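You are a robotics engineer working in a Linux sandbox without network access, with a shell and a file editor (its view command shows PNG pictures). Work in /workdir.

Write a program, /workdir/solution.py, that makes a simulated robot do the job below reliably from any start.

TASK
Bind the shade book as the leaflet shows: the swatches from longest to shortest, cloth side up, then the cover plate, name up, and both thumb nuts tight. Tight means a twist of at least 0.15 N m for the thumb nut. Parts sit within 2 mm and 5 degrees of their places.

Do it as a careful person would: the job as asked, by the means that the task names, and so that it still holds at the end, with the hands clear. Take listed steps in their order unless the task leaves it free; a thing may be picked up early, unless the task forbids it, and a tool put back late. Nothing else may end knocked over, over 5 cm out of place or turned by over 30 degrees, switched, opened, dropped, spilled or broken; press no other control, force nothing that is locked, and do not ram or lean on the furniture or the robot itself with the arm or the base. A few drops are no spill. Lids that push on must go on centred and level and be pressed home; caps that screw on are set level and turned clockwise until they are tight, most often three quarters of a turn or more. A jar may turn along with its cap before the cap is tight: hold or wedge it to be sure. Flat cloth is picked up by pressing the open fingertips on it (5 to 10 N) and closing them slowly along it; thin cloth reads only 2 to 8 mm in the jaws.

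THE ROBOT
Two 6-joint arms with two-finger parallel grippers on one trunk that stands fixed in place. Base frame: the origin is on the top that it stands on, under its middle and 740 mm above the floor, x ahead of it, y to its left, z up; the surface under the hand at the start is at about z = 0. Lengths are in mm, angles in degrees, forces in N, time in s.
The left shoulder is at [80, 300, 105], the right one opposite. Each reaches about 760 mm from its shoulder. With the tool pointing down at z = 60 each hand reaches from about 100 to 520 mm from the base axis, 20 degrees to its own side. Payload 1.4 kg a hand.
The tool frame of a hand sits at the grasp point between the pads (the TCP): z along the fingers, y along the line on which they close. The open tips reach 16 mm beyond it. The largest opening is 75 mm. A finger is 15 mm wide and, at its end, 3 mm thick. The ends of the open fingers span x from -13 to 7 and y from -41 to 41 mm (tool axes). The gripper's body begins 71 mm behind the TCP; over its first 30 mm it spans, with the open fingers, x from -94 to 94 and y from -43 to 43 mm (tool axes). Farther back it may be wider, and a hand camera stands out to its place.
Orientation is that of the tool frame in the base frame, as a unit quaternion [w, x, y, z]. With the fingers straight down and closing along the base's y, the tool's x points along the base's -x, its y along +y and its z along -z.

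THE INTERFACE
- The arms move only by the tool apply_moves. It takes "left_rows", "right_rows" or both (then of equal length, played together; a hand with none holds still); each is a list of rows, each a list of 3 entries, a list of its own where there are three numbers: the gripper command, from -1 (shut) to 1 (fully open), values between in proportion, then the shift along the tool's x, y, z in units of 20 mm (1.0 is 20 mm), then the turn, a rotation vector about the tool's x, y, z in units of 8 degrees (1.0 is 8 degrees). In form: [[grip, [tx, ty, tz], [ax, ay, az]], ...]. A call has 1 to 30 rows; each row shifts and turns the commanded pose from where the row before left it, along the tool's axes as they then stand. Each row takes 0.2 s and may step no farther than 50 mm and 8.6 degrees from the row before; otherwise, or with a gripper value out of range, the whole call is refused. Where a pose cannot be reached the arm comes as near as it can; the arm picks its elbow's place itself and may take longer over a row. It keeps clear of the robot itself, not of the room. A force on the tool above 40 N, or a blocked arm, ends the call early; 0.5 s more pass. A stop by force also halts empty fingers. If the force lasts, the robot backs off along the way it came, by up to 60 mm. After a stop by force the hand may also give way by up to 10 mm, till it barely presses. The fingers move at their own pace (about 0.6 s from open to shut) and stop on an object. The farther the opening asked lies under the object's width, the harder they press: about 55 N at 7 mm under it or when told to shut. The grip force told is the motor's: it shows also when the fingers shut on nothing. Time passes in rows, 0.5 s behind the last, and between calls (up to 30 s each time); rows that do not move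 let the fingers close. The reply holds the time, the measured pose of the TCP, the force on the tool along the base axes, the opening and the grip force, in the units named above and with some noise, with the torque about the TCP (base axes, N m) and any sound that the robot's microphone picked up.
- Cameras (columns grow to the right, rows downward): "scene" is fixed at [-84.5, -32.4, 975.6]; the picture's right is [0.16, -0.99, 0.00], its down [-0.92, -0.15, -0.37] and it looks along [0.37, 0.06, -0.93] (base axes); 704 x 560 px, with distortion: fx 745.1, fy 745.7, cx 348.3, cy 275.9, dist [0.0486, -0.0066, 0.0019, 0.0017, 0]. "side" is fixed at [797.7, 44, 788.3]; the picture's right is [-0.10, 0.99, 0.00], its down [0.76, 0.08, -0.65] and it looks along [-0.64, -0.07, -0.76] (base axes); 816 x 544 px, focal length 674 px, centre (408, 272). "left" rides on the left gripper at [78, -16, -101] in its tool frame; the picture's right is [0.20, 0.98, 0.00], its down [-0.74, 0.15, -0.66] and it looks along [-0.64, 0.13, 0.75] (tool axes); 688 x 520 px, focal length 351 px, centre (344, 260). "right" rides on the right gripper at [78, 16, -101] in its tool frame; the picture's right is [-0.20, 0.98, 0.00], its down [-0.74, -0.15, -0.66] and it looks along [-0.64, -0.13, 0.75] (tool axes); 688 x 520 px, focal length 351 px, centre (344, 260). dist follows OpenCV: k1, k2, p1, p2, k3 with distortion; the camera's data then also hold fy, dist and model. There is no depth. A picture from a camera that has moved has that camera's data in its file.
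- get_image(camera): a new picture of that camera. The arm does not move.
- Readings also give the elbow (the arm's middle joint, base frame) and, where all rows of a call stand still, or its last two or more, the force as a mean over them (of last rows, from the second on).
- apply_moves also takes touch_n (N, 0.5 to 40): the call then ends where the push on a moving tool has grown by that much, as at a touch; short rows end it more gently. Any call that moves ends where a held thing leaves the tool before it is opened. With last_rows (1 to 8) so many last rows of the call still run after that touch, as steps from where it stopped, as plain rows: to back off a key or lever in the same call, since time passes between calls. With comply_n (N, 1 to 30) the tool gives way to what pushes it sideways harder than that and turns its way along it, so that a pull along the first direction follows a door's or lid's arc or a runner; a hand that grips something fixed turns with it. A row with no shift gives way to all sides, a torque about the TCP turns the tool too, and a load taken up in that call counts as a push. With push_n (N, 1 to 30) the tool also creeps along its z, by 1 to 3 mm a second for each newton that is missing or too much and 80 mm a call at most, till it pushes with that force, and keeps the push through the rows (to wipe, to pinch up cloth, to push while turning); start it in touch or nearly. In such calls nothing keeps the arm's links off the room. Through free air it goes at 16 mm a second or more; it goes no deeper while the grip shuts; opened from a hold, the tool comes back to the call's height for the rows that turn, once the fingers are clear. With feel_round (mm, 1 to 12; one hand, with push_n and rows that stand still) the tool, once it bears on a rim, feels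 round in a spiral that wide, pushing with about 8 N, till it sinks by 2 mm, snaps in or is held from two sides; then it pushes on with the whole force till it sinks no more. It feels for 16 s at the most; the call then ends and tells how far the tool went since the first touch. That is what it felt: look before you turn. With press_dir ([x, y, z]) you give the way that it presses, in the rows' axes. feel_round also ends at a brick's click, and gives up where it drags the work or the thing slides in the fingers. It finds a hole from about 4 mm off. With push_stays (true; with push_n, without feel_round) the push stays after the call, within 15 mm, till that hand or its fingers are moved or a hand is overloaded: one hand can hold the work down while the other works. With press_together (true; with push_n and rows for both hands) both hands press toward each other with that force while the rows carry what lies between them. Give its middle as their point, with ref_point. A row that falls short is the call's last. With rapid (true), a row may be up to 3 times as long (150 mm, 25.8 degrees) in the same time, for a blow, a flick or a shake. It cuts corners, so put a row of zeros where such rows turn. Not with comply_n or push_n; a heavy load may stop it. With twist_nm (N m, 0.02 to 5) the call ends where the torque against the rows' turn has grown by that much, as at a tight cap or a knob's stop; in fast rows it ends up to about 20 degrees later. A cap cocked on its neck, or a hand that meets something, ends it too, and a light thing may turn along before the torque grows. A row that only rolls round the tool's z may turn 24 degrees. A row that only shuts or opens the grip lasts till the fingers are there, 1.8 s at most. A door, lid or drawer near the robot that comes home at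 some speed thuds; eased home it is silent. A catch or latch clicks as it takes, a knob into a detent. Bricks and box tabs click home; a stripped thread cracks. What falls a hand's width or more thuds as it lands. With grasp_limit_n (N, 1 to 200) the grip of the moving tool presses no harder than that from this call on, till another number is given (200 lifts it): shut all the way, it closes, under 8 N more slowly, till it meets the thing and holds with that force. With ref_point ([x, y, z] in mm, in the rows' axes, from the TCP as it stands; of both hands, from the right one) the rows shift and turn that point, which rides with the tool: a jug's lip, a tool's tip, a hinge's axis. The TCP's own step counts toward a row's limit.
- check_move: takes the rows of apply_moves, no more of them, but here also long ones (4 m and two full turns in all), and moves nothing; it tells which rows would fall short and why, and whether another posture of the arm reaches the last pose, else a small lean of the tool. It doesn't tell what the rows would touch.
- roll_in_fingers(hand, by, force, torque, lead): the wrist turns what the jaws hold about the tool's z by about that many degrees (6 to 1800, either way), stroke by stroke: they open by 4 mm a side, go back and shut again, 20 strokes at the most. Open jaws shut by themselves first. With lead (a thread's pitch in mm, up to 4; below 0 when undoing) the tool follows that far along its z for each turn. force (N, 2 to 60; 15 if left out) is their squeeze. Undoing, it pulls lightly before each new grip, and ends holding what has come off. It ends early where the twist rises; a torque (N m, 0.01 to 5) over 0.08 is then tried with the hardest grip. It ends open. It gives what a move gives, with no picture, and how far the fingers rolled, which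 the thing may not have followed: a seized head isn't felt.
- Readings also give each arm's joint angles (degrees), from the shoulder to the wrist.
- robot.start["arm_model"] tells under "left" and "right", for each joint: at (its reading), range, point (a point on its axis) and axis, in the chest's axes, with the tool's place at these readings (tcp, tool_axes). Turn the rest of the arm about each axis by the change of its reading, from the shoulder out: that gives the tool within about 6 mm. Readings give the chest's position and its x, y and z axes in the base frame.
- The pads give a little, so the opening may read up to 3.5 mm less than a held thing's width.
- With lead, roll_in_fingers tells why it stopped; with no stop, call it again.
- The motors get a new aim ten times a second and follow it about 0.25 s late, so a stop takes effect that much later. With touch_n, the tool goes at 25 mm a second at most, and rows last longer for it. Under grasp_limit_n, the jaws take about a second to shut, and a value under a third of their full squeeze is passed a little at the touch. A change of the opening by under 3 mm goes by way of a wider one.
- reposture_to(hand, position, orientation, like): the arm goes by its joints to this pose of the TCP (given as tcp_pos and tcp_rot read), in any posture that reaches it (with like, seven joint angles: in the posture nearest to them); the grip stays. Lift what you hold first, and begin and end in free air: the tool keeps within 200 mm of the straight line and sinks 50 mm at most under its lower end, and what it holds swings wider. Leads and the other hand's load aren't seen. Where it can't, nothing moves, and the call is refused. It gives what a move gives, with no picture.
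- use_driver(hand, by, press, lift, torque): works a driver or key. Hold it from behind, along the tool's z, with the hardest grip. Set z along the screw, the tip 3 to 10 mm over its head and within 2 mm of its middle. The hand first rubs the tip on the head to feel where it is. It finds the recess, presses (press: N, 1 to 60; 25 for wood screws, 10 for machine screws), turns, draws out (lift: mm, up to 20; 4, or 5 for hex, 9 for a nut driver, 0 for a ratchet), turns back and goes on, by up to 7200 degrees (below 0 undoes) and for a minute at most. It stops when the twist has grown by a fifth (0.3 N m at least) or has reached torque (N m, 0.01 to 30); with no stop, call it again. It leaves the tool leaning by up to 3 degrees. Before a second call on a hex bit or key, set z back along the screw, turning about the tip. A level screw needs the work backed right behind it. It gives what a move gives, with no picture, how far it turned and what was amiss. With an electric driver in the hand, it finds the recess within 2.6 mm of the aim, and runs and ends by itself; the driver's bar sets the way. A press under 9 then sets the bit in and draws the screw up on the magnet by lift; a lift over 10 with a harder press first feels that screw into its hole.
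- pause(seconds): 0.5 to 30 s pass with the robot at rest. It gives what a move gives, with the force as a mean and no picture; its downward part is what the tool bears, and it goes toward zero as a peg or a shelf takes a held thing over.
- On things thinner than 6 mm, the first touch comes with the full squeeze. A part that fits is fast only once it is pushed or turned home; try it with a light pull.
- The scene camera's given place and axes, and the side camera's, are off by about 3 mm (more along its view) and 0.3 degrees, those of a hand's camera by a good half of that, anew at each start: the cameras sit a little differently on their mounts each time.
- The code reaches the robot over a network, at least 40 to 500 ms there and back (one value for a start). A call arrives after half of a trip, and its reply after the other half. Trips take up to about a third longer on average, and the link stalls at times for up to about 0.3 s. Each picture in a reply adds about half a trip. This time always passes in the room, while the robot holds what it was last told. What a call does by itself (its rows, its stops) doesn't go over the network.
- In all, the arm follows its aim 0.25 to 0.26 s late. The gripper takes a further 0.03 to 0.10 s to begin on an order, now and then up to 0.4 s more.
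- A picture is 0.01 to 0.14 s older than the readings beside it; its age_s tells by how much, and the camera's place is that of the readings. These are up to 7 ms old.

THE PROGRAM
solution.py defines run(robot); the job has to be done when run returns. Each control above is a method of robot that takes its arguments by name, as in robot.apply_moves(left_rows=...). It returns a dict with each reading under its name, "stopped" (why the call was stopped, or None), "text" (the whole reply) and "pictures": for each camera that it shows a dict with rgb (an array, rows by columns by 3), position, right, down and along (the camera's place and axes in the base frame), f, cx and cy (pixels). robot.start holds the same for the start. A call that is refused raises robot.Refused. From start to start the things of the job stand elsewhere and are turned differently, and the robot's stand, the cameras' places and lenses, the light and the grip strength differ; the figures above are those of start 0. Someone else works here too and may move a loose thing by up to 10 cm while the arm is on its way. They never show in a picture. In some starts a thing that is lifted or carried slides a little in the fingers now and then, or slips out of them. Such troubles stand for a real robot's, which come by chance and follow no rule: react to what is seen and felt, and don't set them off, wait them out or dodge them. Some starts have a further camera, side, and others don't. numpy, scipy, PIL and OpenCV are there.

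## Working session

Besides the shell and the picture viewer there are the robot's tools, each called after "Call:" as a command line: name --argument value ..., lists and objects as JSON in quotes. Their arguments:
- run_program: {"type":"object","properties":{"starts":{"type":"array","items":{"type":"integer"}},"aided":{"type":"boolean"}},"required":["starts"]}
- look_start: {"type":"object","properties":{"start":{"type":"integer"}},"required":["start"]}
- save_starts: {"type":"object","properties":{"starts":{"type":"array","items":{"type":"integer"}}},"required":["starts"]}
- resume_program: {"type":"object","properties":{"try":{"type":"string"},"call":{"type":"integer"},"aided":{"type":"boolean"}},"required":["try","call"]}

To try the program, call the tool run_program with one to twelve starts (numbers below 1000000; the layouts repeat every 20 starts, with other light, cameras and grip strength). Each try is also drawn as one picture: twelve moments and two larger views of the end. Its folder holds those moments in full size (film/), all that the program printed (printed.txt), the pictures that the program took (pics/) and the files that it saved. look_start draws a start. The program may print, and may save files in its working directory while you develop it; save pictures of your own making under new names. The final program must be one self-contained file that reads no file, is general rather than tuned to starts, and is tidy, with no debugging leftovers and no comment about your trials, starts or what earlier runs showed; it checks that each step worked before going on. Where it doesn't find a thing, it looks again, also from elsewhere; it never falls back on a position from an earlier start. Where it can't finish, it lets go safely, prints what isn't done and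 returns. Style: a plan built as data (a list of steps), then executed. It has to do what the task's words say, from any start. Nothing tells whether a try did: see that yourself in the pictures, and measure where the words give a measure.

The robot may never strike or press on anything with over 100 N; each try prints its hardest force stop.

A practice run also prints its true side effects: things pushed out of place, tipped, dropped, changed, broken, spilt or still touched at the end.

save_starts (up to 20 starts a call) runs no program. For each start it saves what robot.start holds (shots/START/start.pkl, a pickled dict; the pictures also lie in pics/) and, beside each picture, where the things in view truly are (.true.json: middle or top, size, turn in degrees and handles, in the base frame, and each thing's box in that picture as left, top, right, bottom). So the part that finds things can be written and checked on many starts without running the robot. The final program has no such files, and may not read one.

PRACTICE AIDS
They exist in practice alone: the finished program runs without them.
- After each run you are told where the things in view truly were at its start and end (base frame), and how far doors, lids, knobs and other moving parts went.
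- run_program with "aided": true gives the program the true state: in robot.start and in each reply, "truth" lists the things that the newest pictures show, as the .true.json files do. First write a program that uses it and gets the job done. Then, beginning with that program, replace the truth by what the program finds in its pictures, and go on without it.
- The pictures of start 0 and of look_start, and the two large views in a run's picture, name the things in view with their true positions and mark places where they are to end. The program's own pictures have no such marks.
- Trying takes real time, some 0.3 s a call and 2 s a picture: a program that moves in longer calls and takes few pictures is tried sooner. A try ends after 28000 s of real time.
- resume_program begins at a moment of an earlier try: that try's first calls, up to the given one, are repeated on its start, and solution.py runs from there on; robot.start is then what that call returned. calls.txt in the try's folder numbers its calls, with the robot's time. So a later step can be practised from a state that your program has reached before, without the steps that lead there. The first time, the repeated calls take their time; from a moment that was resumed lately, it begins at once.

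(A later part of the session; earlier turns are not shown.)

```bash
cd /workdir; cat src/p3_arm.py src/p4_job.py
```

```text
# ---------------------------------------------------------------- moving

FRICTION = np.radians([0.45, 1.4, 0.9, 0.95, 0.9, 0.75])  # how far each joint trails its command
OPEN = 75.0
SHOULDER = np.eye(6)[1]


class Drift:
    """What an arm's readings miss, learnt from pictures by a Kalman filter.

    The state: the joints' offsets, the sag of shoulder and elbow, the place of the world's frame,
    and last a rest that fades as the arm moves on.
    """
    REST = spread((0.9, 0.9, 0.9, 0.2, 0.2, 0.2))
    PRIOR = block_diag(np.diag(np.radians([0.7, 1.2, 1.2, 2, 1.5, 1.5, 0.06, 0.08]) ** 2), spread((7, 7, 2, 0.3, 0.3, 0.3)), REST)

    def __init__(self, chain):
        self.chain, self.state, self.covariance, self.seen_at = chain, np.zeros(20), self.PRIOR.copy(), np.zeros(6)
        self.state[6:8] = np.radians(0.12)

    def kept(self, q):
        return 0.9 * np.exp(-np.abs(q - self.seen_at).max() / np.radians(8))

    def design(self, q, kept=1.0):
        T, J, points = self.chain.forward(q)
        elbow, wrist = (points[2:4, :2] - points[1, :2]) @ unit(points[3, :2] - self.chain.foot) / 100
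        world = np.eye(6)
        world[:3, 3:] = np.cross(np.eye(3), T[:3, 3] - [300, 0, 0]).T
        return np.c_[J, J[:, 1] * (1.25 * elbow + 1.9 * wrist - 7), J[:, 2] * (1.9 * (wrist - elbow) - 4.5), world, kept * np.eye(6)]

    def error(self, q):
        return self.design(q, self.kept(q)) @ self.state

    def arrive(self, q):
        """Moves the filter to these joint angles; gives the covariance of the tool's pose there."""
        fade = np.r_[np.ones(14), np.full(6, self.kept(q))]
        self.state, self.covariance, self.seen_at = self.state * fade, self.covariance * np.outer(fade, fade), q
        self.covariance[14:, 14:] += (1 - fade[-1] ** 2) * self.REST
        return self.design(q) @ self.covariance @ self.design(q).T

    def learn(self, step, covariance):
        H = self.design(self.seen_at)
        before = H @ self.covariance @ H.T
        gain = self.covariance @ H.T @ np.linalg.inv(before)
        self.state = self.state + gain @ step
        self.covariance = self.covariance - gain @ (before - covariance) @ gain.T


class Arm:
    """One arm, commanded joint by joint. Poses are true ones: the readings with their drift put right."""

    def __init__(self, robot, side, start):
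        self.robot, self.side, self.sign = robot, side, 1 if side == 'left' else -1
        self.chain = Chain(start['arm_model'][side], np.array(start['chest position']))
        self.drift = Drift(self.chain)
        self.read(start)
        self.command, self.opening = self.joints, self.gap
        self.nominal_camera = inv(self.reading) @ View(start['pictures'][side]).T
        self.camera, self.calibrated = self.nominal_camera, False
        self.kick = np.radians([0.8, 2.0, 1.3, 1.0, 1.0, 0.9])
        self.load, self.hold = None, np.eye(4)
        self.parked = self.located = False

    def read(self, reply):
        w, x, y, z = reply[self.side + '_tcp_rot']
        self.reading = pose(Rotation.from_quat([x, y, z, w]).as_matrix(), reply[self.side + '_tcp_pos'])
        self.joints = np.radians(reply[self.side + '_joint angles'])[Chain.JOINTS]
        self.gap = float(reply[self.side + '_finger_gap'])
        self.torque = np.array(reply[self.side + '_ft_torque'])
        self.place = {key: list(reply[f'{self.side}_{name}']) for key, name in
                      (('position', 'tcp_pos'), ('orientation', 'tcp_rot'), ('like', 'joint angles'))}

    def tool(self):
        return moved(self.reading, self.drift.error(self.joints), self.reading[:3, 3])

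    def held(self):
        return self.tool() @ self.hold

    def spans(self, thing):
        """Whether the fingers stand as far apart as this thing is wide."""
        return thing.width - 5 < self.gap < thing.width + 3

    def solve(self, T, near=None, leaning=False):
        q = self.chain.solve(raised(T, -3), near, True) if near is None else near
        for _ in range(2):
            if q is not None:
                q = self.chain.solve(moved(T, -self.drift.error(q), T[:3, 3]), q, leaning)
        return q

    def joints_for(self, T, near=None):
        q = self.solve(T, near, True)
        if q is None:
            raise Trouble(f'the {self.side} hand cannot reach {np.round(T[:3, 3])}')
        return q

    def self_room(self, q):
        """How far the hand and its camera are from meeting the arm's own upper arm and foot."""
        T, _, points = self.chain.forward(q)
        camera, flanks = carry(T, [78, -16 * self.sign, -101]), carry(T, [[-30, -43, -80], [-30, 43, -80]])
        return min(to_segment(camera, points[1], points[2]) - 68, to_segment(flanks, points[1], points[2]).min() - 80,
                   to_segment(camera, points[0] * [1, 1, 0], points[0]) - 100)

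    def rows(self, path, split=True):
        rows, now = [], self.chain.forward(self.command)[0]
        grip = float(np.clip(self.opening / OPEN * 2 - 1, -1, 1))
        for q in path:
            goal = self.chain.forward(q)[0]
            shift, turn = goal[:3, 3] - now[:3, 3], rotvec(now[:3, :3].T @ goal[:3, :3])
            n = int(max(np.linalg.norm(shift) / 45, np.degrees(np.linalg.norm(turn)) / 8.3) * split) + 1
            for i in range(n):
                axes = now[:3, :3] @ rot(turn * i / n)
                rows.append([grip, (axes.T @ shift / n / 20).tolist(), (np.degrees(turn) / n / 8).tolist()])
            now = goal
        return rows

    def reaches(self, path):
        """Asks the robot whether it can follow the path."""
        picks = np.unique(np.linspace(0, len(path) - 1, 30).round().astype(int))
        return 'short' not in self.robot.check_move(**{self.side + '_rows': self.rows([path[i] for i in picks], False)})['text']

    def play(self, path, **options):
        """Commands the joint vectors one after the other, a row each unless the step is too long."""
        rows, self.parked = self.rows(path), False
        for i in range(0, len(rows), 30):
            reply = self.robot.apply_moves(**{self.side + '_rows': rows[i:i + 30]}, **options)
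            self.read(reply)
            if reply['stopped']:
                self.command = self.joints
                raise Stopped(reply['stopped'])
        self.command = path[-1].copy()
        if self.load and not self.spans(self.load):
            raise Trouble(f'the {self.load.name} slipped from the fingers')

    def resync(self):
        """Sets the commanded pose to the measured one; they drift apart where the arm falls short of a row."""
        try:
            self.read(self.robot.reposture_to(hand=self.side, **self.place))
        except self.robot.Refused:
            pass
        self.command = self.joints

    def set_opening(self, opening, **options):
        self.opening = opening
        self.play([self.command], **options)

    def straight(self, T, step, start=None):
        """The joint vectors along the straight line to T."""
        q = self.joints if start is None else start
        A, B = self.chain.forward(q)[0], self.chain.forward(self.joints_for(T, q))[0]
        shift, turn = B[:3, 3] - A[:3, 3], rotvec(B[:3, :3] @ A[:3, :3].T)
        n, path = int(max(np.linalg.norm(shift) / step, np.degrees(np.linalg.norm(turn)) / 6)) + 1, []
        for k in np.arange(1, n + 1) / n:
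            q = self.chain.solve(moved(A, np.r_[shift, turn] * k, A[:3, 3]), q, True)
            if q is None:
                raise Trouble(f'the {self.side} hand has no straight way to {np.round(T[:3, 3])}')
            path.append(q)
        return path

    def glide(self, T, step=8.0):
        """Moves in a straight line, each joint's command leading by its friction."""
        path = self.straight(T, step)
        lead = FRICTION * np.clip((path[-1] - self.joints) / np.radians(0.6), -1, 1)
        self.play([q + lead for q in path] + [path[-1] + lead])

    def settle(self, T, way=None):
        """Moves to T and shakes the joints, ever less, into the middle of their friction bands."""
        way = way or self.straight(T, 20)
        q = way[-1]
        shake = [q + FRICTION * a for a in (-2.0, 1.8, -1.6, 1.4, -1.2, 1.0, -0.8, 0.6)]
        shake = [np.clip(s, *(self.chain.limits + np.radians([-2, 2])).T) for s in shake] + [q]
        self.play(way + shake)
        if (np.abs(self.joints - q) > 0.6 * FRICTION + np.radians(0.25)).any():
            note('resync', np.degrees(q - self.joints))
            self.resync()
            self.play(shake)

    def way_to(self, T, height):
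        """Up to the height, across by the joints without sinking, and down to T."""
        here = self.tool()
        way = self.straight(raised(here, max(0.0, height - here[2, 3])), 20)
        a, b = way[-1], self.joints_for(raised(T, max(0.0, height - T[2, 3])))
        A, B = (self.chain.forward(q)[0] for q in (a, b))
        n = int(max(np.linalg.norm(B[:3, 3] - A[:3, 3]) / 35, np.degrees(np.abs(b - a).max()) / 7)) + 2
        for k in (1 - np.cos(np.arange(1, n + 1) * np.pi / n)) / 2:
            q = a + (b - a) * k
            between = self.chain.forward(q)[0]
            between[2, 3] = A[2, 3] + (B[2, 3] - A[2, 3]) * k
            outward = unit([*(between[:2, 3] - self.chain.foot), 0])
            for out in range(0, 130, 10):
                better = self.chain.solve(pose(t=outward * out) @ between, q, True)
                if better is None:
                    break
                q = better
                if self.self_room(q) > min(15, self.self_room(a) + 100 * k, self.self_room(b) + 100 * (1 - k)) - 1:
                    break
            way.append(q)
        return way + self.straight(T, 20, b)

    def travel(self, T, height):
        self.settle(T, self.way_to(T, height))

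    def let_go(self, rise):
        self.load = None
        self.set_opening(min(OPEN, self.gap + 20))
        self.glide(raised(self.tool(), rise), 12)

    def park(self, bearing=30.0, radius=300.0):
        spot = self.chain.foot + radius * np.array([np.cos(np.radians(bearing)), self.sign * np.sin(np.radians(bearing))])
        self.play(self.way_to(pose(hand_axes(self.sign * bearing, 10), (*spot, 140)), 105))
        self.parked = True

    def nudge(self, change):
        """Steps joints by a fraction of a degree with one short pulse, whose strength adapts."""
        before, active = self.joints, np.abs(change) > np.radians(0.06)
        way = np.sign(change) * active
        self.play([before, before + way * (self.kick + 1.2 * np.abs(change)), before + change * active])
        gone = (self.joints - before) * way
        self.kick += active * np.clip(0.6 * (np.abs(change) - gone), -np.radians(0.25), np.radians(0.15))
        self.kick += active * (gone < np.radians(0.05)) * np.radians(0.1)
        self.kick = np.clip(self.kick, 0.8 * FRICTION, 3.5 * FRICTION)

    def lower(self, depth):
        """Sinks by the shoulder alone, so that the other joints stay stuck where they are."""
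        q = self.joints
        change = -depth / self.chain.forward(q)[1][2, 1]
        n = int(abs(depth) / 3) + 1
        self.play([q + SHOULDER * (np.sign(change) * FRICTION[1] + change * k / n) for k in range(1, n + 1)])

    def descend(self, T):
        """Glides down to T, puts right what it missed sideways, and presses on if it is still too high."""
        self.glide(T, 6)
        miss = (T - self.tool())[:3, 3] * [1, 1, 0]
        if np.linalg.norm(miss) > 2.5:
            self.glide(pose(t=0.3 * miss) @ T, 2)
        self.sink_to(T[2, 3])

    def sink_to(self, z):
        """Presses on with the shoulder until the tool is down at this height."""
        for attempt in range(3):
            left = self.tool()[2, 3] - z
            if left < 1:
                return
            if attempt == 0:
                self.lower(left)
            else:
                self.play([self.command - SHOULDER * min(left, 5) / self.chain.forward(self.joints)[1][2, 1]])

    def lowered(self, depth):
        """The rigid motion that `lower` makes."""
        _, J, _ = self.chain.forward(self.joints)
        return moved(np.eye(4), J[:, 1] * -depth / J[2, 1], self.tool()[:3, 3])

    def miss(self, goal, span):
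        """How far the load will be from the goal once it is lowered to it: x, y, and the turn as a length."""
        T = self.lowered(self.held()[2, 3] - goal[2, 3]) @ self.held()
        return np.r_[goal[:2, 3] - T[:2, 3], np.radians((yaw_of(goal) - yaw_of(T) + 180) % 360 - 180) * span]

    def trim(self, goal, span):
        """Brings the load over the goal by small steps of the wrist; tells whether it got there."""
        for attempt in range(7):
            error = self.miss(goal, span)
            if np.hypot(*error[:2]) + abs(error[2]) < 0.4 + 0.06 * attempt:
                return True
            T, J, _ = self.chain.forward(self.joints)
            lever = (T @ self.hold)[:3, 3] - T[:3, 3]
            J = np.vstack([(J[:3] + np.cross(J[3:].T, lever).T)[:2], J[5] * (span or 100)])[:, 3:]
            self.nudge(np.r_[0, 0, 0, np.linalg.solve(J.T @ J + 100 * np.eye(3), J.T @ error)])
        return False

    def scrub(self, width):
        """Circles the wrist while the shoulder keeps pressing, so that a hole slips over the post that it rests on."""
        middle = self.command
        turns = np.arange(16) * np.pi / 4
        reach = FRICTION[3:] + np.array([width, width, 0.6 * width]) / 165
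        self.play([middle + np.r_[0, 0, 0, reach * [np.cos(a), np.sin(a), np.cos(1.5 * a)]] for a in turns] + [middle])

    def swivel(self, point, pinch, lean, start, end, **options):
        """Turns the hand from one heading to another about the upright through the point, on which the pinch stays."""
        q, path = self.joints, []
        for heading in np.linspace(start, end, int(abs(end - start) / 7.5) + 2):
            R = hand_axes(heading, lean)
            q = self.joints_for(pose(R, point - R @ pinch), q)
            path.append(q)
        lead = FRICTION * np.clip(np.gradient(path, axis=0) / np.radians(0.15), -1, 1)
        self.play([*(path + lead), *[path[-1] + lead[-1]] * 3], **options)


# ---------------------------------------------------------------- the scene

TABLE = (40.0, 640.0, -560.0, 560.0)
TRAVEL_HEIGHT = 98.0
NUT_PINCH = np.array([-1.5, 0.0, 10.5])  # where a nut's head sits between the pads
POSTS = {'far': HOLE_X, 'near': -HOLE_X}
ARM_BEARINGS = (30, 50, 5)  # where the arms are parked for one look of the scene camera after another


def hand_outline(opening):
    """Points on the hand, in the tool's frame, and the room that each should keep."""
    points = []
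    for z in (14.7, 11, 7, 2, -4, -10, -20, -30, -40, -52):
        thickness, far = np.interp(-z, (-14.7, 8, 52), (2.7, 7, 36)), -6.3 - 0.82 * (14.7 - z)
        points += [(x, side * (opening / 2 + y), z) for x in np.linspace(far, 5.5, 5) for y in (0, thickness) for side in (-1, 1)]
    points += [(x, y, z) for x, z in ((-94, -71), (-45, -71), (10, -71), (94, -88)) for y in (-43, 0, 43)]
    points = np.array(points)
    return points, np.interp(-points[:, 2], (-14.7, -11, 0, 60), (0, 1.2, 3, 9))


def lean_for(hold):
    """The lean at which the hand holds its load upright."""
    return float(np.degrees(np.arctan2(-hold[0, 2], -hold[2, 2])))


class Scene:
    """What is known of the things on the table, and the looks that keep it up to date."""

    def __init__(self, robot):
        self.robot = robot
        self.arms = [Arm(robot, side, robot.start) for side in ('right', 'left')]
        self.board, self.back, self.posts = Board(), Back(), Posts()
        self.plates = {name: Plate(name) for name in LENGTH}
        self.fixtures = Body('table and trunk', [], [], [[-300, -900, -50, 900, 900, 0], [-45, -45, 0, 45, 45, 900]])
        self.leaflet = Body('leaflet', [], [], [[0, -245, 0, 20, 245, 320]])
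        self.known, self.stack, self.mounted = [], [], {}
        self.scene_fix = np.eye(4)

    def forget(self, thing):
        self.known = [body for body in self.known if body is not thing]
        self.mounted = {post: nut for post, nut in self.mounted.items() if nut is not thing}
        thing.landmark = False

    def others(self, thing):
        return [body for body in (*self.known, self.fixtures, self.leaflet) if body is not thing]

    def hand_room(self, tool, opening, but):
        points, margins = hand_outline(opening)
        return (room(carry(tool, points), self.others(but)) - margins).min()

    def clear_for(self, arm):
        for other in self.arms:
            if other is not arm and not other.parked:
                other.park()

    def picture(self, camera):
        return View(self.robot.get_image(camera=camera)['pictures'][camera])

    def overview(self, bearing=ARM_BEARINGS[0]):
        """The scene camera's picture, with the arms out of the way."""
        for arm in self.arms:
            if not arm.parked or bearing != ARM_BEARINGS[0]:
                arm.park(bearing)
        view = self.picture('scene')
        view.T = self.scene_fix @ view.T
        return view

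    def lay_out(self, T):
        self.board.T = T
        self.back.T = self.posts.T = self.board.cradle()
        self.leaflet.T = T @ pose(rot([0, np.radians(28), 0]), (172, 0, -BOARD_TOP))
        for plate in self.plates.values():
            plate.T = self.board.risers(plate)

    def survey(self):
        """Finds the board, and which plates lie on their risers."""
        view, plates = self.overview(), list(self.plates.values())
        best, found = 0.45, None
        for T in candidates(view, self.back, TABLE, BOARD_TOP + BACK_THICKNESS, range(-88, 90, 4)):
            self.lay_out(T @ pose(t=(-CRADLE, 0, -BACK_THICKNESS)))
            things = (self.board, *plates)
            for reaches in ((10, 7, 4), (4, 3, 2)):
                share = Fit(view, things, things, {things: spread((6, 6, 4, 0.3, 0.3, 2))}, reaches).share()
            if share > best:
                best, found = share, self.board.T
        if found is None:
            raise Trouble('the board is not in sight')
        self.lay_out(level(*found[:2, 3], BOARD_TOP, yaw_of(found)))
        self.scene_fix = self.board.T @ inv(found) @ self.scene_fix
        view.T = self.board.T @ inv(found) @ view.T
        self.known = [self.board, self.back, self.posts, *plates]
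        note('survey', best, self.board.T[:3, 3], yaw_of(self.board.T))
        self.review(view)

    def review(self, view, but=None):
        """Checks in the scene camera's picture that the waiting plates still lie where they did."""
        for plate in self.plates.values():
            if plate in self.known and plate not in self.stack and plate is not but:
                before = plate.T
                fit = Fit(view, self.known, [plate], {plate: spread((3, 3, 0.1, 0.1, 0.1, 2))}, (6, 4, 2))
                if fit.sought.get(plate, 0) < 40 or (fit.share() > 0.55 and np.abs(fit.step * [1, 1, 0, 0, 0, 80]).max() < 1.3):
                    plate.T = before
                    continue
                note('review', plate.name, fit.share(), fit.step)
                plate.landmark = False
                if fit.share() < 0.55:
                    self.forget(plate)
                    self.spot(view, plate)

    def fit_plate(self, view, plate, guesses, doubt, reaches):
        """Fits a plate that may lie anyhow, from each of the guesses; gives the best fit."""
        best = None
        for plate.T in guesses:
            Fit(view, self.known, [plate], {plate: doubt}, reaches)
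            fit = Fit(view, self.known, [plate], {plate: doubt}, (4, 3, 2))
            if plate.T[2, 2] > 0 and (best is None or fit.total() > best[0].total()):
                best = fit, plate.T
        fit, plate.T = best or (fit, plate.T)
        return fit

    def spot(self, view, plate):
        """Searches the scene camera's whole picture for a plate, and lets it come to rest on what lies below."""
        guesses = [plate.tipped(T, roll, 0) for T in candidates(view, plate, TABLE, 28, range(0, 360, 6), count=4)
                   for roll in (0, -25, 25, -50, 50)]
        if not guesses or self.fit_plate(view, plate, guesses, spread((5, 5, 6, 10, 10, 5)), (7, 5, 3)).total() < 0.4 * len(plate.edges):
            return False
        ray, under = unit(plate.T[:3, 3] - view.eye), plate.underside()
        below = [body for body in self.others(plate) if body is not self.posts]
        shift = next((s for s in range(-40, 40) if room(under + s * ray, below).min() < 0), 0)
        plate.T, plate.landmark = pose(t=shift * ray) @ plate.T, False
        self.known.append(plate)
        note('spot', plate.name, plate.T[:3, 3], np.degrees(rotvec(plate.T[:3, :3])), shift)
        return True

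    def calibrate(self, arm, view):
        """Finds where the hand's camera sits from where it shows the fingertips."""
        tips, best = Fingertips(arm.gap), 0.55
        for offset in [(0, 0, 0), (0, 2.5, 0), (0, -2.5, 0), (2, 0, 2), (-2, 0, -2)]:
            tips.T = arm.reading @ pose(t=offset)
            share = Fit(view, [], [tips], {tips: spread((3, 3, 3, 0.01, 0.01, 0.01))}, (12, 8, 5, 3, 2)).share()
            if share > best:
                best, arm.camera, arm.calibrated = share, inv(tips.T) @ view.T, share > 0.75

    def look(self, arm):
        """Takes a picture with the hand's camera and finds from it where the hand and its load truly are."""
        view = self.picture(arm.side)
        arm.reading = view.T @ inv(arm.nominal_camera)
        if not arm.calibrated and arm.gap > 60:
            self.calibrate(arm, view)
        doubt = arm.drift.arrive(arm.joints)
        view.T, view.pivot = arm.tool() @ arm.camera, arm.tool()[:3, 3]
        view.cover_gripper(arm.tool(), arm.gap)
        if arm.load:
            self.see_load(arm, view)
        guess, scenery = view.T, [body for body in self.known if body.landmark]
        fit = Fit(view, self.known, scenery, {view: doubt}, (8, 5, 3, 2))
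        if not arm.located or (fit.share() < 0.45 and sum(fit.sought.values()) > 150):
            view.T = guess
            aim_by_colour(view, scenery)
            Fit(view, self.known, scenery, {view: spread((6, 6, 6, 3, 3, 3))}, (12, 8, 5))
            step, view.T = motion(guess, view.T, view.pivot), guess
            wider = Fit(view, self.known, scenery, {view: doubt}, (5, 3, 2), step)
            if wider.total() > max(90, fit.total()):
                fit = wider
        view.sure = fit.share() > 0.45 and fit.total() > (20 if arm.located else 90)
        view.fit = fit
        if view.sure:
            arm.drift.learn(fit.step, np.linalg.inv(fit.information))
            arm.located = True
        view.T = arm.tool() @ arm.camera
        if arm.load:
            arm.load.T = arm.held()
        return view

    def see_load(self, arm, view):
        """Finds how the load lies in the fingers."""
        load, tool = arm.load, arm.tool()
        close = (0.4, 0.3, 0.4, 0.5, 1, 0.5) if isinstance(load, Nut) else (3, 1, 3, 3, 4, 2)
        trials = [(close, 0, 0)] + [((3, 1, 3, 3, 6, 2), dx, turn) for dx in (0, -7, 7) for turn in (0, -10, 10, -22, 22)]
        best, found = 0.0, None
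        for sigmas, dx, turn in trials:
            load.T = moved(tool @ arm.hold, np.r_[tool[:3, 0] * dx, tool[:3, 1] * np.radians(turn)], carry(tool, NUT_PINCH))
            share = Fit(view, [], [load], {load: spread(sigmas, tool[:3, :3])}, (12, 8, 5, 3, 2)).share()
            if share > best:
                best, found = share, load.T
            if best > 0.75:
                break
        view.held = best
        if best < 0.45:
            raise Trouble(f'the {load.name} is not seen in the fingers')
        load.T, arm.hold = found, inv(tool) @ found

    def refit_book(self, view):
        """The back has some play in its cradle: finds where it lies now."""
        book = (self.back, self.posts, *self.stack, *self.mounted.values())
        Fit(view, self.known, [body for body in self.known if body.landmark],
            {view: spread((0.5, 0.5, 0.5, 0.1, 0.1, 0.1)), book: spread((0.7, 0.7, 0.01, 0.01, 0.01, 0.25))}, (4, 3, 2))
        note('book', (inv(self.board.cradle()) @ self.back.T)[:3, 3], yaw_of(self.back.T) - yaw_of(self.board.T))

    def align(self, arm, goal, span):
        """Hovers with the load over the goal, so that lowering it takes it there."""
        for _ in range(6):
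            view = self.look(arm)
            error, height = arm.miss(goal, span), arm.held()[2, 3] - goal[2, 3]
            off = np.hypot(*error[:2]) + abs(error[2])
            note('hover', error, height, np.degrees(rotvec(arm.held()[:3, :3])))
            if not view.sure:
                raise Trouble('the board is not seen from over the posts')
            if off > 5 or tilt_of(arm.lowered(height) @ arm.held()) > 3 or height < 4:
                arm.settle(inv(arm.lowered(15)) @ goal @ inv(arm.hold))
            elif arm.trim(goal, span) and off < 1.2:
                return

    def thread(self, arm, meet, span, sunk):
        """Slips the load over the posts, whose tips it reaches at the pose `meet`, by more than `sunk`."""
        arm.travel(raised(meet, 16) @ inv(arm.hold), TRAVEL_HEIGHT + 4)
        for _ in range(3):
            self.align(arm, meet, span)
            arm.lower(arm.held()[2, 3] - meet[2, 3] + 11)
            for width in (0.8, 1.6, 2.6, None):
                note('in', (inv(meet) @ arm.held())[:3, 3], np.degrees(rotvec(arm.held()[:3, :3])))
                if arm.held()[2, 3] < meet[2, 3] - sunk:
                    return
                if width:
                    arm.scrub(width)
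            arm.settle(raised(meet, 16) @ inv(arm.hold))
        raise Trouble(f'the {arm.load.name} does not go on')
```

```bash
cd /workdir; cat src/p5_plates.py src/p7_plan.py src/dbg.py
```

```text
# ---------------------------------------------------------------- the plates

def plate_hold(plate, x, aside, lean, under):
    """The tool's pose on a plate, with the fingertips reaching so far under its underside."""
    tip = 14.7 * np.cos(np.radians(lean)) + 5.8 * abs(np.sin(np.radians(lean)))
    return pose(hand_axes(0, lean), (x, aside, tip - plate.thickness - under))


class PlateWork:
    """Takes a plate from wherever it lies and slips it on the posts."""

    def __init__(self, scene):
        self.scene, self.misses = scene, {}

    def seat(self, plate):
        """Where the plate belongs."""
        return raised(self.scene.back.T, sum(p.thickness for p in self.scene.stack) + plate.thickness)

    def find(self, plate):
        scene = self.scene
        for bearing in ARM_BEARINGS:
            view = scene.overview(bearing)
            if scene.spot(view, plate):
                scene.review(view, but=plate)
                return self.inspect(plate, view.eye)
        raise Trouble(f'the {plate.name} plate is not in sight')

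    def inspect(self, plate, eye):
        """Looks closely at a plate that the scene camera at `eye` has spotted, to tell its height and tilt."""
        scene, point = self.scene, carry(plate.T, [plate.middle / 2 - 15, 0, 0])
        for arm in sorted(scene.arms, key=lambda a: abs(np.linalg.norm(point[:2] - a.chain.foot) - 330)):
            for heading in (yaw_of(plate.T), bearing_of(point[:2] - arm.chain.foot)):
                above = pose(hand_axes(heading, 18), (*point[:2], TRAVEL_HEIGHT))
                q = arm.solve(above, leaning=True)
                if q is not None and arm.self_room(q) > 15:
                    arm.opening = OPEN
                    arm.travel(above, TRAVEL_HEIGHT)
                    guesses = [pose(t=unit(point - eye) * shift) @ plate.tipped(plate.T, roll, 0)
                               for shift in (0, -9, 9, -20) for roll in (0, -18, 18, -36, 36)]
                    fit = scene.fit_plate(scene.look(arm), plate, guesses, spread((5, 5, 5, 8, 8, 4)), (14, 10, 6))
                    note('inspect', fit.share(), fit.total(), plate.T[:3, 3], np.degrees(rotvec(plate.T[:3, :3])))
                    if fit.share() > 0.5:
                        return
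                    plate.T = guesses[0]
            scene.clear_for(None)
        scene.forget(plate)
        raise Trouble(f'the {plate.name} plate cannot be made out from close by')

    def grasp(self, plate):
        """The best way to take the plate: the arm, the tool's pose on it, the opening, and whether it can go straight on."""
        scene, spots = self.scene, {-8.0, 14.0, *np.arange(-32.0, plate.tail + 10, -22)}
        tried = self.misses.get(plate, [])
        options = [(abs(lean - 14) + 0.2 * abs(x + 8) + 0.5 * (OPEN - opening) + abs(aside)
                    + 25 * sum(abs(x - t[0]) < 15 for t in tried) + 15 * sum(abs(lean - t[1]) < 8 for t in tried)
                    - 0.02 * arm.sign * (plate.T[1, 3] - scene.back.T[1, 3]), arm, x, lean, opening, aside)
                   for arm in scene.arms for x in spots for lean in (-20, -10, 0, 7, *range(14, 37, 3))
                   for opening, aside in ((OPEN, 0), (66, 0), (66, -2.5), (66, 2.5))]

        @functools.cache
        def depth(x, lean):
            return next((under for under in (3.5, 2, 1, 0, -1, -2) if
                         scene.hand_room(plate.T @ plate_hold(plate, x, 0, lean, under), plate.width + 1, plate) > 0), None)

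        @functools.cache
        def reached(arm, x, lean, at_posts):
            hold = plate_hold(plate, x, 0, lean, 3.5)
            poses = (self.seat(plate), raised(scene.back.T, 60)) if at_posts else (plate.T, raised(plate.T, 45))
            return all(q is not None and q[2] > np.radians(48) and arm.self_room(q) > 12 for q in (arm.solve(T @ hold) for T in poses))

        best = (np.inf,)
        for cost, arm, x, lean, opening, aside in sorted(options, key=lambda o: o[0]):
            if cost > best[0]:
                break
            under = depth(x, lean)
            if under is None or not reached(arm, x, lean, False):
                continue
            cramped = max(0.0, 0.5 * (under > 3) - scene.hand_room(plate.T @ plate_hold(plate, x, aside, lean, under), opening + 2, plate))
            direct = x > -40 and under > 1.5 and reached(arm, x, lean, True)
            cost += 12 * cramped + max(0, 2 - under) * (10 + 0.5 * abs(lean)) + 60 * (not direct)
            if cramped < 6 and cost < best[0]:
                best = (cost, arm, x, lean, plate_hold(plate, x, aside, lean, min(3.5, under + 2)), opening, direct, under, cramped)
        if len(best) == 1:
            return None
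        note('grasp', best[0], best[1].side, best[2:4], best[4][1, 3], best[5:])
        return best[1:7]

    def pick(self, plate):
        scene = self.scene
        grasp = self.grasp(plate)
        if grasp is None:
            scene.forget(plate)
            raise Trouble(f'no hand can get at the {plate.name} plate')
        arm, x, lean, hold, opening, direct = grasp
        scene.clear_for(arm)
        arm.opening = opening
        arm.travel(plate.T @ raised(hold, 26 if arm.located else 55), TRAVEL_HEIGHT)
        for _ in range(3):
            view = scene.look(arm)
            doubt = spread((3, 3, 1.5, 1, 1, 2) if plate.landmark else (3, 3, 3, 3, 2, 2))
            if Fit(view, scene.known, [plate], {plate: doubt}, (8, 5, 3, 2)).share() < 0.5:
                scene.forget(plate)
                raise Trouble(f'the {plate.name} plate is not where it was')
            off = (inv(plate.T) @ arm.tool() - hold)[:3, 3]
            if np.hypot(*off[:2]) < 5 and off[2] < 36:
                break
            arm.settle(plate.T @ raised(hold, 26))
        plate.landmark = False
        arm.descend(plate.T @ hold)
        if not direct:
            arm.set_opening(plate.width + 5)
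            arm.sink_to((plate.T @ hold)[2, 3])
        arm.hold = inv(arm.tool()) @ plate.T
        note('closing', inv(arm.hold)[:3, 3] - hold[:3, 3])
        arm.set_opening(0)
        if not arm.spans(plate):
            self.misses.setdefault(plate, []).append((x, lean))
            scene.forget(plate)
            raise Trouble(f'the fingers missed the {plate.name} plate')
        arm.load, arm.hold[1, 3] = plate, arm.hold[1, 3] - (arm.hold @ [x, 0, 0, 1])[1]
        if not direct:
            self.misses.setdefault(plate, []).append((x, lean))
        return arm, direct

    def put_back(self, arm):
        """Lays the held plate on its own risers, from where it can be taken afresh."""
        scene, plate = self.scene, arm.load
        home = scene.board.risers(plate)
        arm.glide(raised(arm.tool(), max(0.0, TRAVEL_HEIGHT - arm.tool()[2, 3])), 12)
        scene.look(arm)
        height = arm.tool()[2, 3] + max(0.0, 68 - plate.underside()[:, 2].min())
        arm.travel(raised(home, 24) @ inv(arm.hold), height)
        scene.look(arm)
        arm.descend(home @ inv(arm.hold))
        note('put back', (inv(home) @ arm.held())[:3, 3], np.degrees(rotvec(arm.held()[:3, :3])))
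        plate.T = level(*arm.held()[:2, 3], home[2, 3], yaw_of(arm.held()))
        self.misses.pop(plate, None)
        arm.let_go(30)

    def in_place(self, plate):
        off = (inv(self.seat(plate)) @ plate.T)[:3, 3]
        return np.hypot(*off[:2]) < 3 and off[2] < 2.5 and abs(yaw_of(inv(self.seat(plate)) @ plate.T)) < 3

    def slip_on(self, arm):
        scene, plate = self.scene, arm.load
        scene.thread(arm, raised(scene.back.T, POST_HEIGHT + plate.thickness - 1), HOLE_X, 4)
        low = raised(self.seat(plate), 3) @ inv(arm.hold)
        arm.glide(low, 5)
        arm.sink_to(low[2, 3] + 2)
        note('down', (inv(self.seat(plate)) @ arm.held())[:3, 3], np.degrees(rotvec(arm.held()[:3, :3])))
        arm.let_go(TRAVEL_HEIGHT - arm.tool()[2, 3])
        plate.T = self.seat(plate)
        view = scene.look(arm)
        share = Fit(view, scene.known, [plate], {plate: spread((3, 3, 3, 2, 2, 2))}, (8, 5, 3, 2)).share()
        note('placed', share, (inv(self.seat(plate)) @ plate.T)[:3, 3], np.degrees(rotvec(plate.T[:3, :3])))
        if share < 0.5 or not self.in_place(plate):
            scene.forget(plate)
            raise Trouble(f'the {plate.name} plate does not lie in its place')
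        return view

    def bind(self, name):
        scene, plate, view = self.scene, self.scene.plates[name], None
        if plate not in scene.known:
            self.find(plate)
        for _ in range(4):
            if self.in_place(plate):
                plate.T, plate.landmark = self.seat(plate), True
                scene.stack.append(plate)
                return scene.refit_book(view) if view else None
            arm, direct = self.pick(plate)
            view = self.slip_on(arm) if direct else self.put_back(arm)
        raise Trouble(f'no hand reaches both the {plate.name} plate and the posts')


# ---------------------------------------------------------------- the plan

PLAN = [('survey',), *(('bind', name) for name in LENGTH), *(('fasten', post) for post in POSTS)]
ATTEMPTS = 8


class Job:
    def __init__(self, robot):
        self.scene = Scene(robot)
        self.plates, self.nuts = PlateWork(self.scene), NutWork(self.scene)
        self.actions = {'survey': self.scene.survey, 'bind': self.plates.bind, 'fasten': self.nuts.fasten}
        self.mishaps = (Trouble, robot.Refused, np.linalg.LinAlgError)

    def attempt(self, action, *what):
        """Tells whether the step got done; after each mishap it starts afresh."""
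        for _ in range(ATTEMPTS):
            try:
                self.actions[action](*what)
                return True
            except self.mishaps as mishap:
                print(action, *what, '-', mishap)
                note('TROUBLE', action, what, mishap)
                self.stand_clear()
        return False

    def stand_clear(self):
        """Puts down what the hands hold and takes them out of the way."""
        for arm in self.scene.arms:
            for step in (self.put_back, self.put_back, self.let_go, Arm.park):
                try:
                    if not arm.parked:
                        step(arm)
                except self.mishaps as mishap:
                    print('clearing the', arm.side, 'hand -', mishap)
                    note('TROUBLE clearing', mishap)

    def put_back(self, arm):
        if arm.load and arm.spans(arm.load):
            (self.nuts if isinstance(arm.load, Nut) else self.plates).put_back(arm)

    def let_go(self, arm):
        load, arm.load = arm.load, None
        if load:
            self.scene.forget(load)
            if arm.spans(load):
                here = arm.tool() @ arm.hold
                arm.glide(raised(arm.tool(), floor_under(here[:3, 3], self.scene.known) + 12 - here[2, 3]), 6)
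        if arm.opening < arm.gap - 5:
            arm.let_go(20)


def run(robot):
    job = Job(robot)
    for i, step in enumerate(PLAN):
        if not job.attempt(*step):
            print('Not done:', '; '.join(' '.join(step) for step in PLAN[i:]))
            break
        checkpoint(job, step)
    else:
        print('The book is bound and both nuts are tight.')
    job.stand_clear()


# ---- dev only
import pickle as _pk, traceback as _tb, time as _time
np.set_printoptions(precision=2, suppress=True, linewidth=200)
_LOG=[]; _OUT=open('out.txt','w'); _N=[0]; _LAST={}; _MOVES=[]
def note(*a):
    print(f'[{_N[0]}|p{len(_LOG)-1}|{_LAST.get("r",{}).get("t",0):.0f}s]',*[round(float(x),2) if isinstance(x,float) else x for x in a],file=_OUT,flush=True)
class _Spy:
    def __init__(s,r): s.r=r; s.Refused=r.Refused; s.start=r.start
    def __getattr__(s,n):
        f=getattr(s.r,n)
        def g(**k):
            o=f(**k); _N[0]+=1
            if n=='get_image':
                p=dict(o['pictures'][k['camera']],rgb=None); _LOG.append(dict(tag=str(_N[0]),cam=k['camera'],pic=p,truth=o.get('truth'),r=_LAST.get('r')))
            elif 'left_tcp_pos' in o:
                _LAST['r']={a:b for a,b in o.items() if a not in('pictures','text','truth')}
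                _MOVES.append((_N[0],n,k,_LAST['r']))
                if o.get('stopped'): note('STOP',n,o['stopped'])
                extra=[l for l in o['text'].split('\n') if not l.startswith(('left','right','chest','t:','stopped','truth'))]
                if extra: note('TEXT',extra)
            elif 'short' in o.get('text',''): note('CHECK',o['text'][-150:])
            return o
        return g
_look=Scene.look
def _look2(self,arm,*a,**k):
    _cur=len(_LOG)
    try: v=_look(self,arm,*a,**k)
    finally:
        if len(_LOG)>_cur: _LOG[-1].update(T=arm.tool()@arm.camera,bodies=[(b.name,b.T.copy()) for b in self.known],tool=arm.tool(),load=arm.load.name if arm.load else None,hold=arm.hold.copy(),camera=arm.camera,gap=arm.gap)
    f=v.fit; sd=np.sqrt(np.diag(np.linalg.inv(f.information)))[:3]
    note('  look',arm.side[0],'' if v.sure else 'UNSURE',arm.tool()[:3,3].round(1),'d',f.step[:3].round(1),np.degrees(f.step[3:]).round(1),'sd',sd.round(2),' '.join(f'{b.name[:3]}{f.matched[b]:.0f}/{n}' for b,n in f.sought.items() if n>8),
         *(['held',v.held,inv(arm.hold)[:3,3].round(1) if not isinstance(arm.load,Nut) else arm.hold[:3,3].round(1),round(lean_for(arm.hold),1),'gap',arm.gap] if arm.load else []))
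    return v
Scene.look=_look2
def _bodies(sc): return [sc.board,sc.back,sc.posts,sc.leaflet,*sc.plates.values()]
def checkpoint(job,label=''):
    sc=job.scene
    nuts=list({id(b):b for b in [*sc.known,*[a.load for a in sc.arms]] if isinstance(b,Nut)}.values())
    B=_bodies(sc)+nuts; ix=lambda b:None if b is None else [id(x) for x in B].index(id(b))
    st=dict(_START[0]); st['pictures']={c:dict(p,rgb=np.zeros((2,2,3))) for c,p in st['pictures'].items()}
    _pk.dump(dict(start=st,T=[{k:v for k,v in vars(b).items() if k in('T','landmark','turned','twist','torques')} for b in B],known=[ix(b) for b in sc.known],stack=[ix(b) for b in sc.stack],mounted={k:ix(b) for k,b in sc.mounted.items()},fix=sc.scene_fix,n=_N[0],
        arms=[({k:v for k,v in vars(a).items() if k not in('robot','chain','drift','load')},{k:v for k,v in vars(a.drift).items() if k!='chain'},ix(a.load)) for a in sc.arms]),open(f'state_{_N[0]}.pkl','wb'))
    note('CHECKPOINT',_N[0],label)
def restore(robot,path):
    S=_pk.load(open(path,'rb')); robot.start=_START[0]=S['start']; job=Job(robot); sc=job.scene; B=_bodies(sc); B+=[Nut() for _ in S['T'][len(B):]]; _N[0]=S['n']
    for b,T in zip(B,S['T']): vars(b).update(T)
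    sc.known,sc.stack=([B[i] for i in S[k]] for k in('known','stack')); sc.mounted={k:B[i] for k,i in S['mounted'].items()}; sc.scene_fix=S['fix']
    for a,(v,d,l) in zip(sc.arms,S['arms']): vars(a).update(v); vars(a.drift).update(d); a.load=None if l is None else B[l]
    return job
_sc=Job.stand_clear
def _sc2(self): _sc(self); checkpoint(self,'clear')
Job.stand_clear=_sc2
_ov=Scene.overview
def _ov2(self,*a):
    v=_ov(self,*a); _LOG[-1].update(T=v.T.copy(),bodies=[(b.name,b.T.copy()) for b in self.known]); return v
Scene.overview=_ov2
_run=run; _START=[None]
def run(robot):
    t=_time.time(); _START[0]=robot.start
    try: _run(_Spy(robot))
    except Exception: _tb.print_exc(file=_OUT); print('CRASH',_tb.format_exc()[-200:])
    note('real',_time.time()-t,'cpu',_time.process_time())
    _pk.dump((_MOVES,_LOG),open('log.pkl','wb'))
```

```bash
cd /workdir; cat src/p6_nuts.py
```

```text
# ---------------------------------------------------------------- the nuts

TIGHT = 0.25  # N m beyond the arm's friction, which leaves a margin over the 0.15 that are asked for
TWIST_PER_DEGREE = 0.0024  # how fast the twist grows once a nut bears on the cover
STROKE = 120.0
NUT_OPENING = 42.0


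def pinching(point, heading, lean):
    R = hand_axes(heading, lean)
    return pose(R, point - R @ NUT_PINCH)


class NutWork:
    """Takes a nut from wherever it lies, stands it upright if need be, and screws it on a post."""

    def __init__(self, scene):
        self.scene = scene

    def tip(self, post):
        return carry(self.scene.back.T, [POSTS[post], 0, POST_HEIGHT])

    def loose(self):
        return [body for body in self.scene.known if isinstance(body, Nut) and body not in self.scene.mounted.values()]

    def rays(self, view):
        """The rays to those brass patches that may be loose nuts, with the places that they point at and their sizes."""
        scene, found = self.scene, []
        yellow = scene.plates['yellow']
        for ray, area in brass_blobs(view):
            point = on_ray(view.eye, ray, NUT_BOTTOM)
            point = on_ray(view.eye, ray, floor_under(point, [scene.board, scene.back, *scene.stack]) + NUT_BOTTOM)
            size = area * (np.linalg.norm(point - view.eye) / view.f[0]) ** 2
            on_yellow = on_ray(view.eye, ray, yellow.T[2, 3] + 0.2)[None]
            if (120 < size < 1400 and TABLE[0] < point[0] < TABLE[1] and TABLE[2] < point[1] < TABLE[3]
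                    and not hidden(point[None], view.eye, [scene.leaflet])[0] and room(on_yellow, [yellow])[0] > 1
                    and all(np.linalg.norm(np.cross(self.tip(post) - view.eye, ray)) > 14 for post in POSTS)):
                found.append((ray, point, size))
        return found

    def find(self):
        scene = self.scene
        for nut in self.loose():
            scene.forget(nut)
        for bearing in ARM_BEARINGS:
            spots = sorted(self.rays(scene.overview(bearing)), key=lambda f: abs(f[2] - 520))
            for _, point, size in spots[:2 - len(scene.mounted)]:
                note('nut spot', point, size)
                scene.known.append(Nut())
                scene.known[-1].T = level(*point)
            if spots:
                return
        raise Trouble('no loose nut is in sight')

    def sweeps(self, post):
        """For each arm and lean that can turn a nut on this post: the headings at which a stroke starts and ends."""
        point, found = self.tip(post) + UP * 14, {}
        for arm in self.scene.arms:
            bearing = bearing_of(point[:2] - arm.chain.foot)
            for lean in (15, 20, 25, 30):
                ends = []
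                for sign in (1, -1):
                    q, end = None, 0
                    for turn in range(0, int(STROKE / 2) + 11, 10):
                        q = arm.solve(pinching(point, bearing + sign * turn, lean), q)
                        if q is None or q[2] < np.radians(45):
                            break
                        end = min(turn, STROKE / 2)
                    ends.append(bearing + sign * end)
                if ends[0] - ends[1] >= 0.8 * STROKE:
                    found[arm, lean] = ends
        if not found:
            raise Trouble(f'no hand reaches the {post} post')
        note('sweeps', post, [(a.side, l, round(e[0] - e[1])) for (a, l), e in found.items()])
        return found

    def grasp(self, nut, sweeps):
        """The best way to take the nut: the arm, the tool's pose, the opening, and whether it can go straight to the post."""
        scene, point, axis, tilt, options = self.scene, nut.T[:3, 3], nut.T[:3, 2], tilt_of(nut.T), []
        for arm in scene.arms:
            bearing = bearing_of(point[:2] - arm.chain.foot)
            flat = abs(tilt - 90) > 78
            for heading in bearing + np.arange(-105, 106, 15) if flat else bearing_of(axis) + np.array([0, 180]):
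                for lean in range(-35, 36, 5):
                    tool = pinching(point, heading, lean)
                    left = max(0.0, abs(lean_for(inv(tool) @ nut.T)) - 35)
                    direct = tilt < 12 and (arm, lean) in sweeps
                    cost = (0 if direct else 100) + 4 * left + 0.5 * abs(lean - 5) + 0.1 * abs((heading - bearing + 180) % 360 - 180)
                    if np.linalg.norm(point[:2] - arm.chain.foot) < 560 and (left < 30 or left < tilt - 60):
                        options.append((cost, arm, tool, direct))
        ranked = []
        for cost, arm, tool, direct in sorted(options, key=lambda o: o[0]):
            if len(ranked) > 5 and cost > sorted(r[0] for r in ranked)[5]:
                break
            for opening in (NUT_OPENING, 35):
                free = scene.hand_room(tool, opening + 2, nut)
                joints = [arm.solve(raised(tool, dz)) for dz in (0, 30, TRAVEL_HEIGHT - tool[2, 3])] if free > 0 else [None]
                if all(q is not None and q[2] > np.radians(42) for q in joints):
                    own = min(arm.self_room(q) for q in joints)
                    if own > -6:
                        cost += NUT_OPENING - opening + 10 * max(0, 2 - free) + 14 * max(0, 18 - own)
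                        ranked.append((cost, arm, tool, opening, direct))
                    break
        for cost, arm, tool, opening, direct in sorted(ranked, key=lambda r: r[0])[:12]:
            scene.clear_for(arm)
            if arm.reaches(arm.way_to(tool, TRAVEL_HEIGHT)):
                note('grasp', cost, arm.side, tool[:3, 3], lean_for(inv(tool)), heading_of(tool), opening, direct, tilt)
                return arm, tool, opening, direct
        raise Trouble('no hand can get at the nut')

    def see(self, arm, nut):
        view = self.scene.look(arm)
        rays = [(np.linalg.norm(point - nut.T[:3, 3]), ray) for ray, point, _ in self.rays(view)]
        if not rays or fit_nut(view, nut, min(rays, key=lambda r: r[0])[1], self.scene.others(nut)) < 0.55:
            self.scene.forget(nut)
            raise Trouble('the nut is not where it was')
        note('nut', nut.T[:3, 3], tilt_of(nut.T), bearing_of(nut.T[:3, 2]))

    def pick(self, nut, sweeps):
        for _ in range(4):
            arm, tool, opening, direct = self.grasp(nut, sweeps)
            planned, far = nut.T, np.linalg.norm((tool - arm.tool())[:2, 3]) > 30
            arm.opening = opening
            arm.travel(raised(tool, 30), max(tool[2, 3] + 30, TRAVEL_HEIGHT * far))
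            self.see(arm, nut)
            if angle(planned[:3, 2], nut.T[:3, 2]) < 12 and np.linalg.norm((nut.T - planned)[:3, 3]) < 5:
                break
        tool[:3, 3] += (nut.T - planned)[:3, 3]
        arm.descend(tool)
        hold = inv(arm.tool()) @ nut.T
        arm.set_opening(0)
        if not arm.spans(nut):
            self.scene.forget(nut)
            raise Trouble('the fingers missed the nut')
        arm.load, arm.hold = nut, pose(hand_axes(0, lean_for(hold)).T, hold[:3, 3] * [1, 0, 1])
        self.scene.look(arm)
        return arm, direct

    def put_back(self, arm):
        """Stands the held nut on a free spot of the board, where either hand can take it."""
        scene, nut = self.scene, arm.load
        lean = np.clip(lean_for(arm.hold), -35, 35)
        spots = carry(scene.board.T, [(x, y, 16) for x in range(-120, 121, 15) for y in range(-285, 286, 15)])
        ring = [34 * np.array([np.cos(a), np.sin(a), -0.3]) for a in np.arange(16) * np.pi / 8]
        spots = [p for p in spots if room(p + np.vstack([ring, np.multiply(ring, [0.5, 0.5, 1])]), scene.others(nut)).min() > 4]
        for spot in sorted(spots, key=lambda p: max(abs(np.linalg.norm(p[:2] - a.chain.foot) - 300) for a in scene.arms)):
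            for turn in (0, -40, 40, -80, 80):
                tool = pose(hand_axes(bearing_of(spot[:2] - arm.chain.foot) + turn, lean))
                tool[:3, 3] = spot * [1, 1, 0] + UP * (BOARD_TOP + Nut.rest(tilt_of(tool @ arm.hold))) - (tool @ arm.hold)[:3, 3]
                joints = [arm.solve(raised(tool, dz)) for dz in (0, TRAVEL_HEIGHT - tool[2, 3])]
                if (all(q is not None and q[2] > np.radians(45) and arm.self_room(q) > 20 for q in joints)
                        and scene.hand_room(raised(tool, 3), NUT_OPENING + 2, nut) > 0):
                    arm.travel(raised(tool, 22), TRAVEL_HEIGHT)
                    scene.look(arm)
                    tool[2, 3] += BOARD_TOP + Nut.rest(tilt_of(tool @ arm.hold)) - (tool @ arm.hold)[2, 3]
                    arm.descend(raised(tool, -1))
                    note('set down', arm.held()[:3, 3], tilt_of(arm.held()))
                    nut.T = level(*arm.held()[:2, 3], BOARD_TOP + NUT_BOTTOM)
                    arm.let_go(32)
                    return self.see(arm, nut)
        raise Trouble('there is no free spot for the nut')

    def fetch(self, sweeps):
        """Gives the arm that ends holding a nut upright, in a way that suits the post."""
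        self.find()
        nut = self.loose()[0]
        for _ in range(5):
            arm, direct = self.pick(nut, sweeps)
            if direct:
                return arm
            self.put_back(arm)
        raise Trouble('the nut does not come to stand upright')

    def start(self, arm, post):
        """Sets the held nut on the post and gives it its first turn."""
        nut, tip = arm.load, self.tip(post)
        heading = bearing_of(tip[:2] - arm.chain.foot)
        arm.hold = pose(hand_axes(0, lean_for(arm.hold)).T, arm.hold[:3, 3])
        self.scene.thread(arm, level(*tip + UP * (NUT_BOTTOM - 1), heading), 0, 1.5)
        arm.swivel(tip + UP * 1, arm.hold[:3, 3], lean_for(arm.hold), heading_of(arm.tool()), heading - 45)
        note('started', arm.held()[:3, 3] - tip)
        self.scene.mounted[post] = nut
        arm.let_go(28)

    def height(self, arm, post):
        """Looks how far the nut on the post stands over the cover."""
        scene, nut, view = self.scene, self.scene.mounted[post], self.scene.look(arm)
        scene.refit_book(view)
        seat, trials = carry(scene.stack[-1].T, [POSTS[post], 0, NUT_BOTTOM]), []
        for dz in (0, 4.5, 10):
            nut.T = level(*seat + UP * dz)
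            share = Fit(view, scene.known, [nut], {nut: spread((0.6, 0.6, 3, 1, 1, 1))}, (8, 5, 3, 2)).share()
            trials.append((share, nut.T))
        share, nut.T = max(trials, key=lambda t: t[0])
        note('on post', share, nut.T[:3, 3] - seat, tilt_of(nut.T))
        if share < 0.5:
            scene.forget(nut)
            raise Trouble(f'the nut is not on the {post} post')
        return nut.T[2, 3] - seat[2]

    def tighten(self, post, sweeps):
        """Turns the nut down, stroke by stroke, until the wrist feels it tight."""
        scene, nut = self.scene, self.scene.mounted[post]
        (arm, lean), (start, end) = max(sweeps.items(), key=lambda s: s[1][0] - s[1][1] - s[0][1]
                                        - 0.05 * np.linalg.norm(self.tip(post)[:2] - s[0][0].chain.foot) + 10 * (not s[0][0].parked))
        scene.clear_for(arm)
        arm.opening = NUT_OPENING
        arm.travel(raised(pinching(self.tip(post), start, lean), 30), TRAVEL_HEIGHT)
        self.height(arm, post)
        point, bias, twist = self.tip(post) + UP * 2, np.zeros(3), nut.twist
        arm.descend(pinching(point, start, lean))
        for _ in range(32):
            arm.set_opening(0)
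            if not arm.spans(nut):
                raise Trouble('the fingers missed the nut on the post')
            turn = np.clip((TIGHT + 0.06 - twist) / TWIST_PER_DEGREE, 20, start - end)
            try:
                arm.swivel(point + bias * [0.5, 0.5, 1], NUT_PINCH, lean, start, start - turn, twist_nm=TIGHT + 0.1)
                nut.torques.append(arm.torque[2])
                twist = arm.torque[2] - np.median(nut.torques)
            except Stopped:
                if not arm.spans(nut):
                    raise
                twist = TIGHT
            nut.turned, nut.twist = nut.turned + start - heading_of(arm.tool()), twist
            note('stroke', nut.turned, twist, arm.torque, arm.gap, carry(arm.tool(), NUT_PINCH) - point, bias, np.degrees(arm.command - arm.joints))
            if twist >= TIGHT:
                arm.let_go(30)
                if self.height(arm, post) > 2:
                    raise Trouble(f'the {post} nut is stuck above the cover')
                return
            arm.set_opening(NUT_OPENING)
            arm.swivel(point + bias, NUT_PINCH, lean, heading_of(arm.tool()), start)
            bias -= 0.5 * np.clip(carry(arm.tool(), NUT_PINCH) - point, -4, 4)
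        raise Trouble(f'the {post} nut does not get tight')

    def fasten(self, post):
        sweeps = self.sweeps(post)
        if post not in self.scene.mounted:
            self.start(self.fetch(sweeps), post)
        self.tighten(post, sweeps)
```

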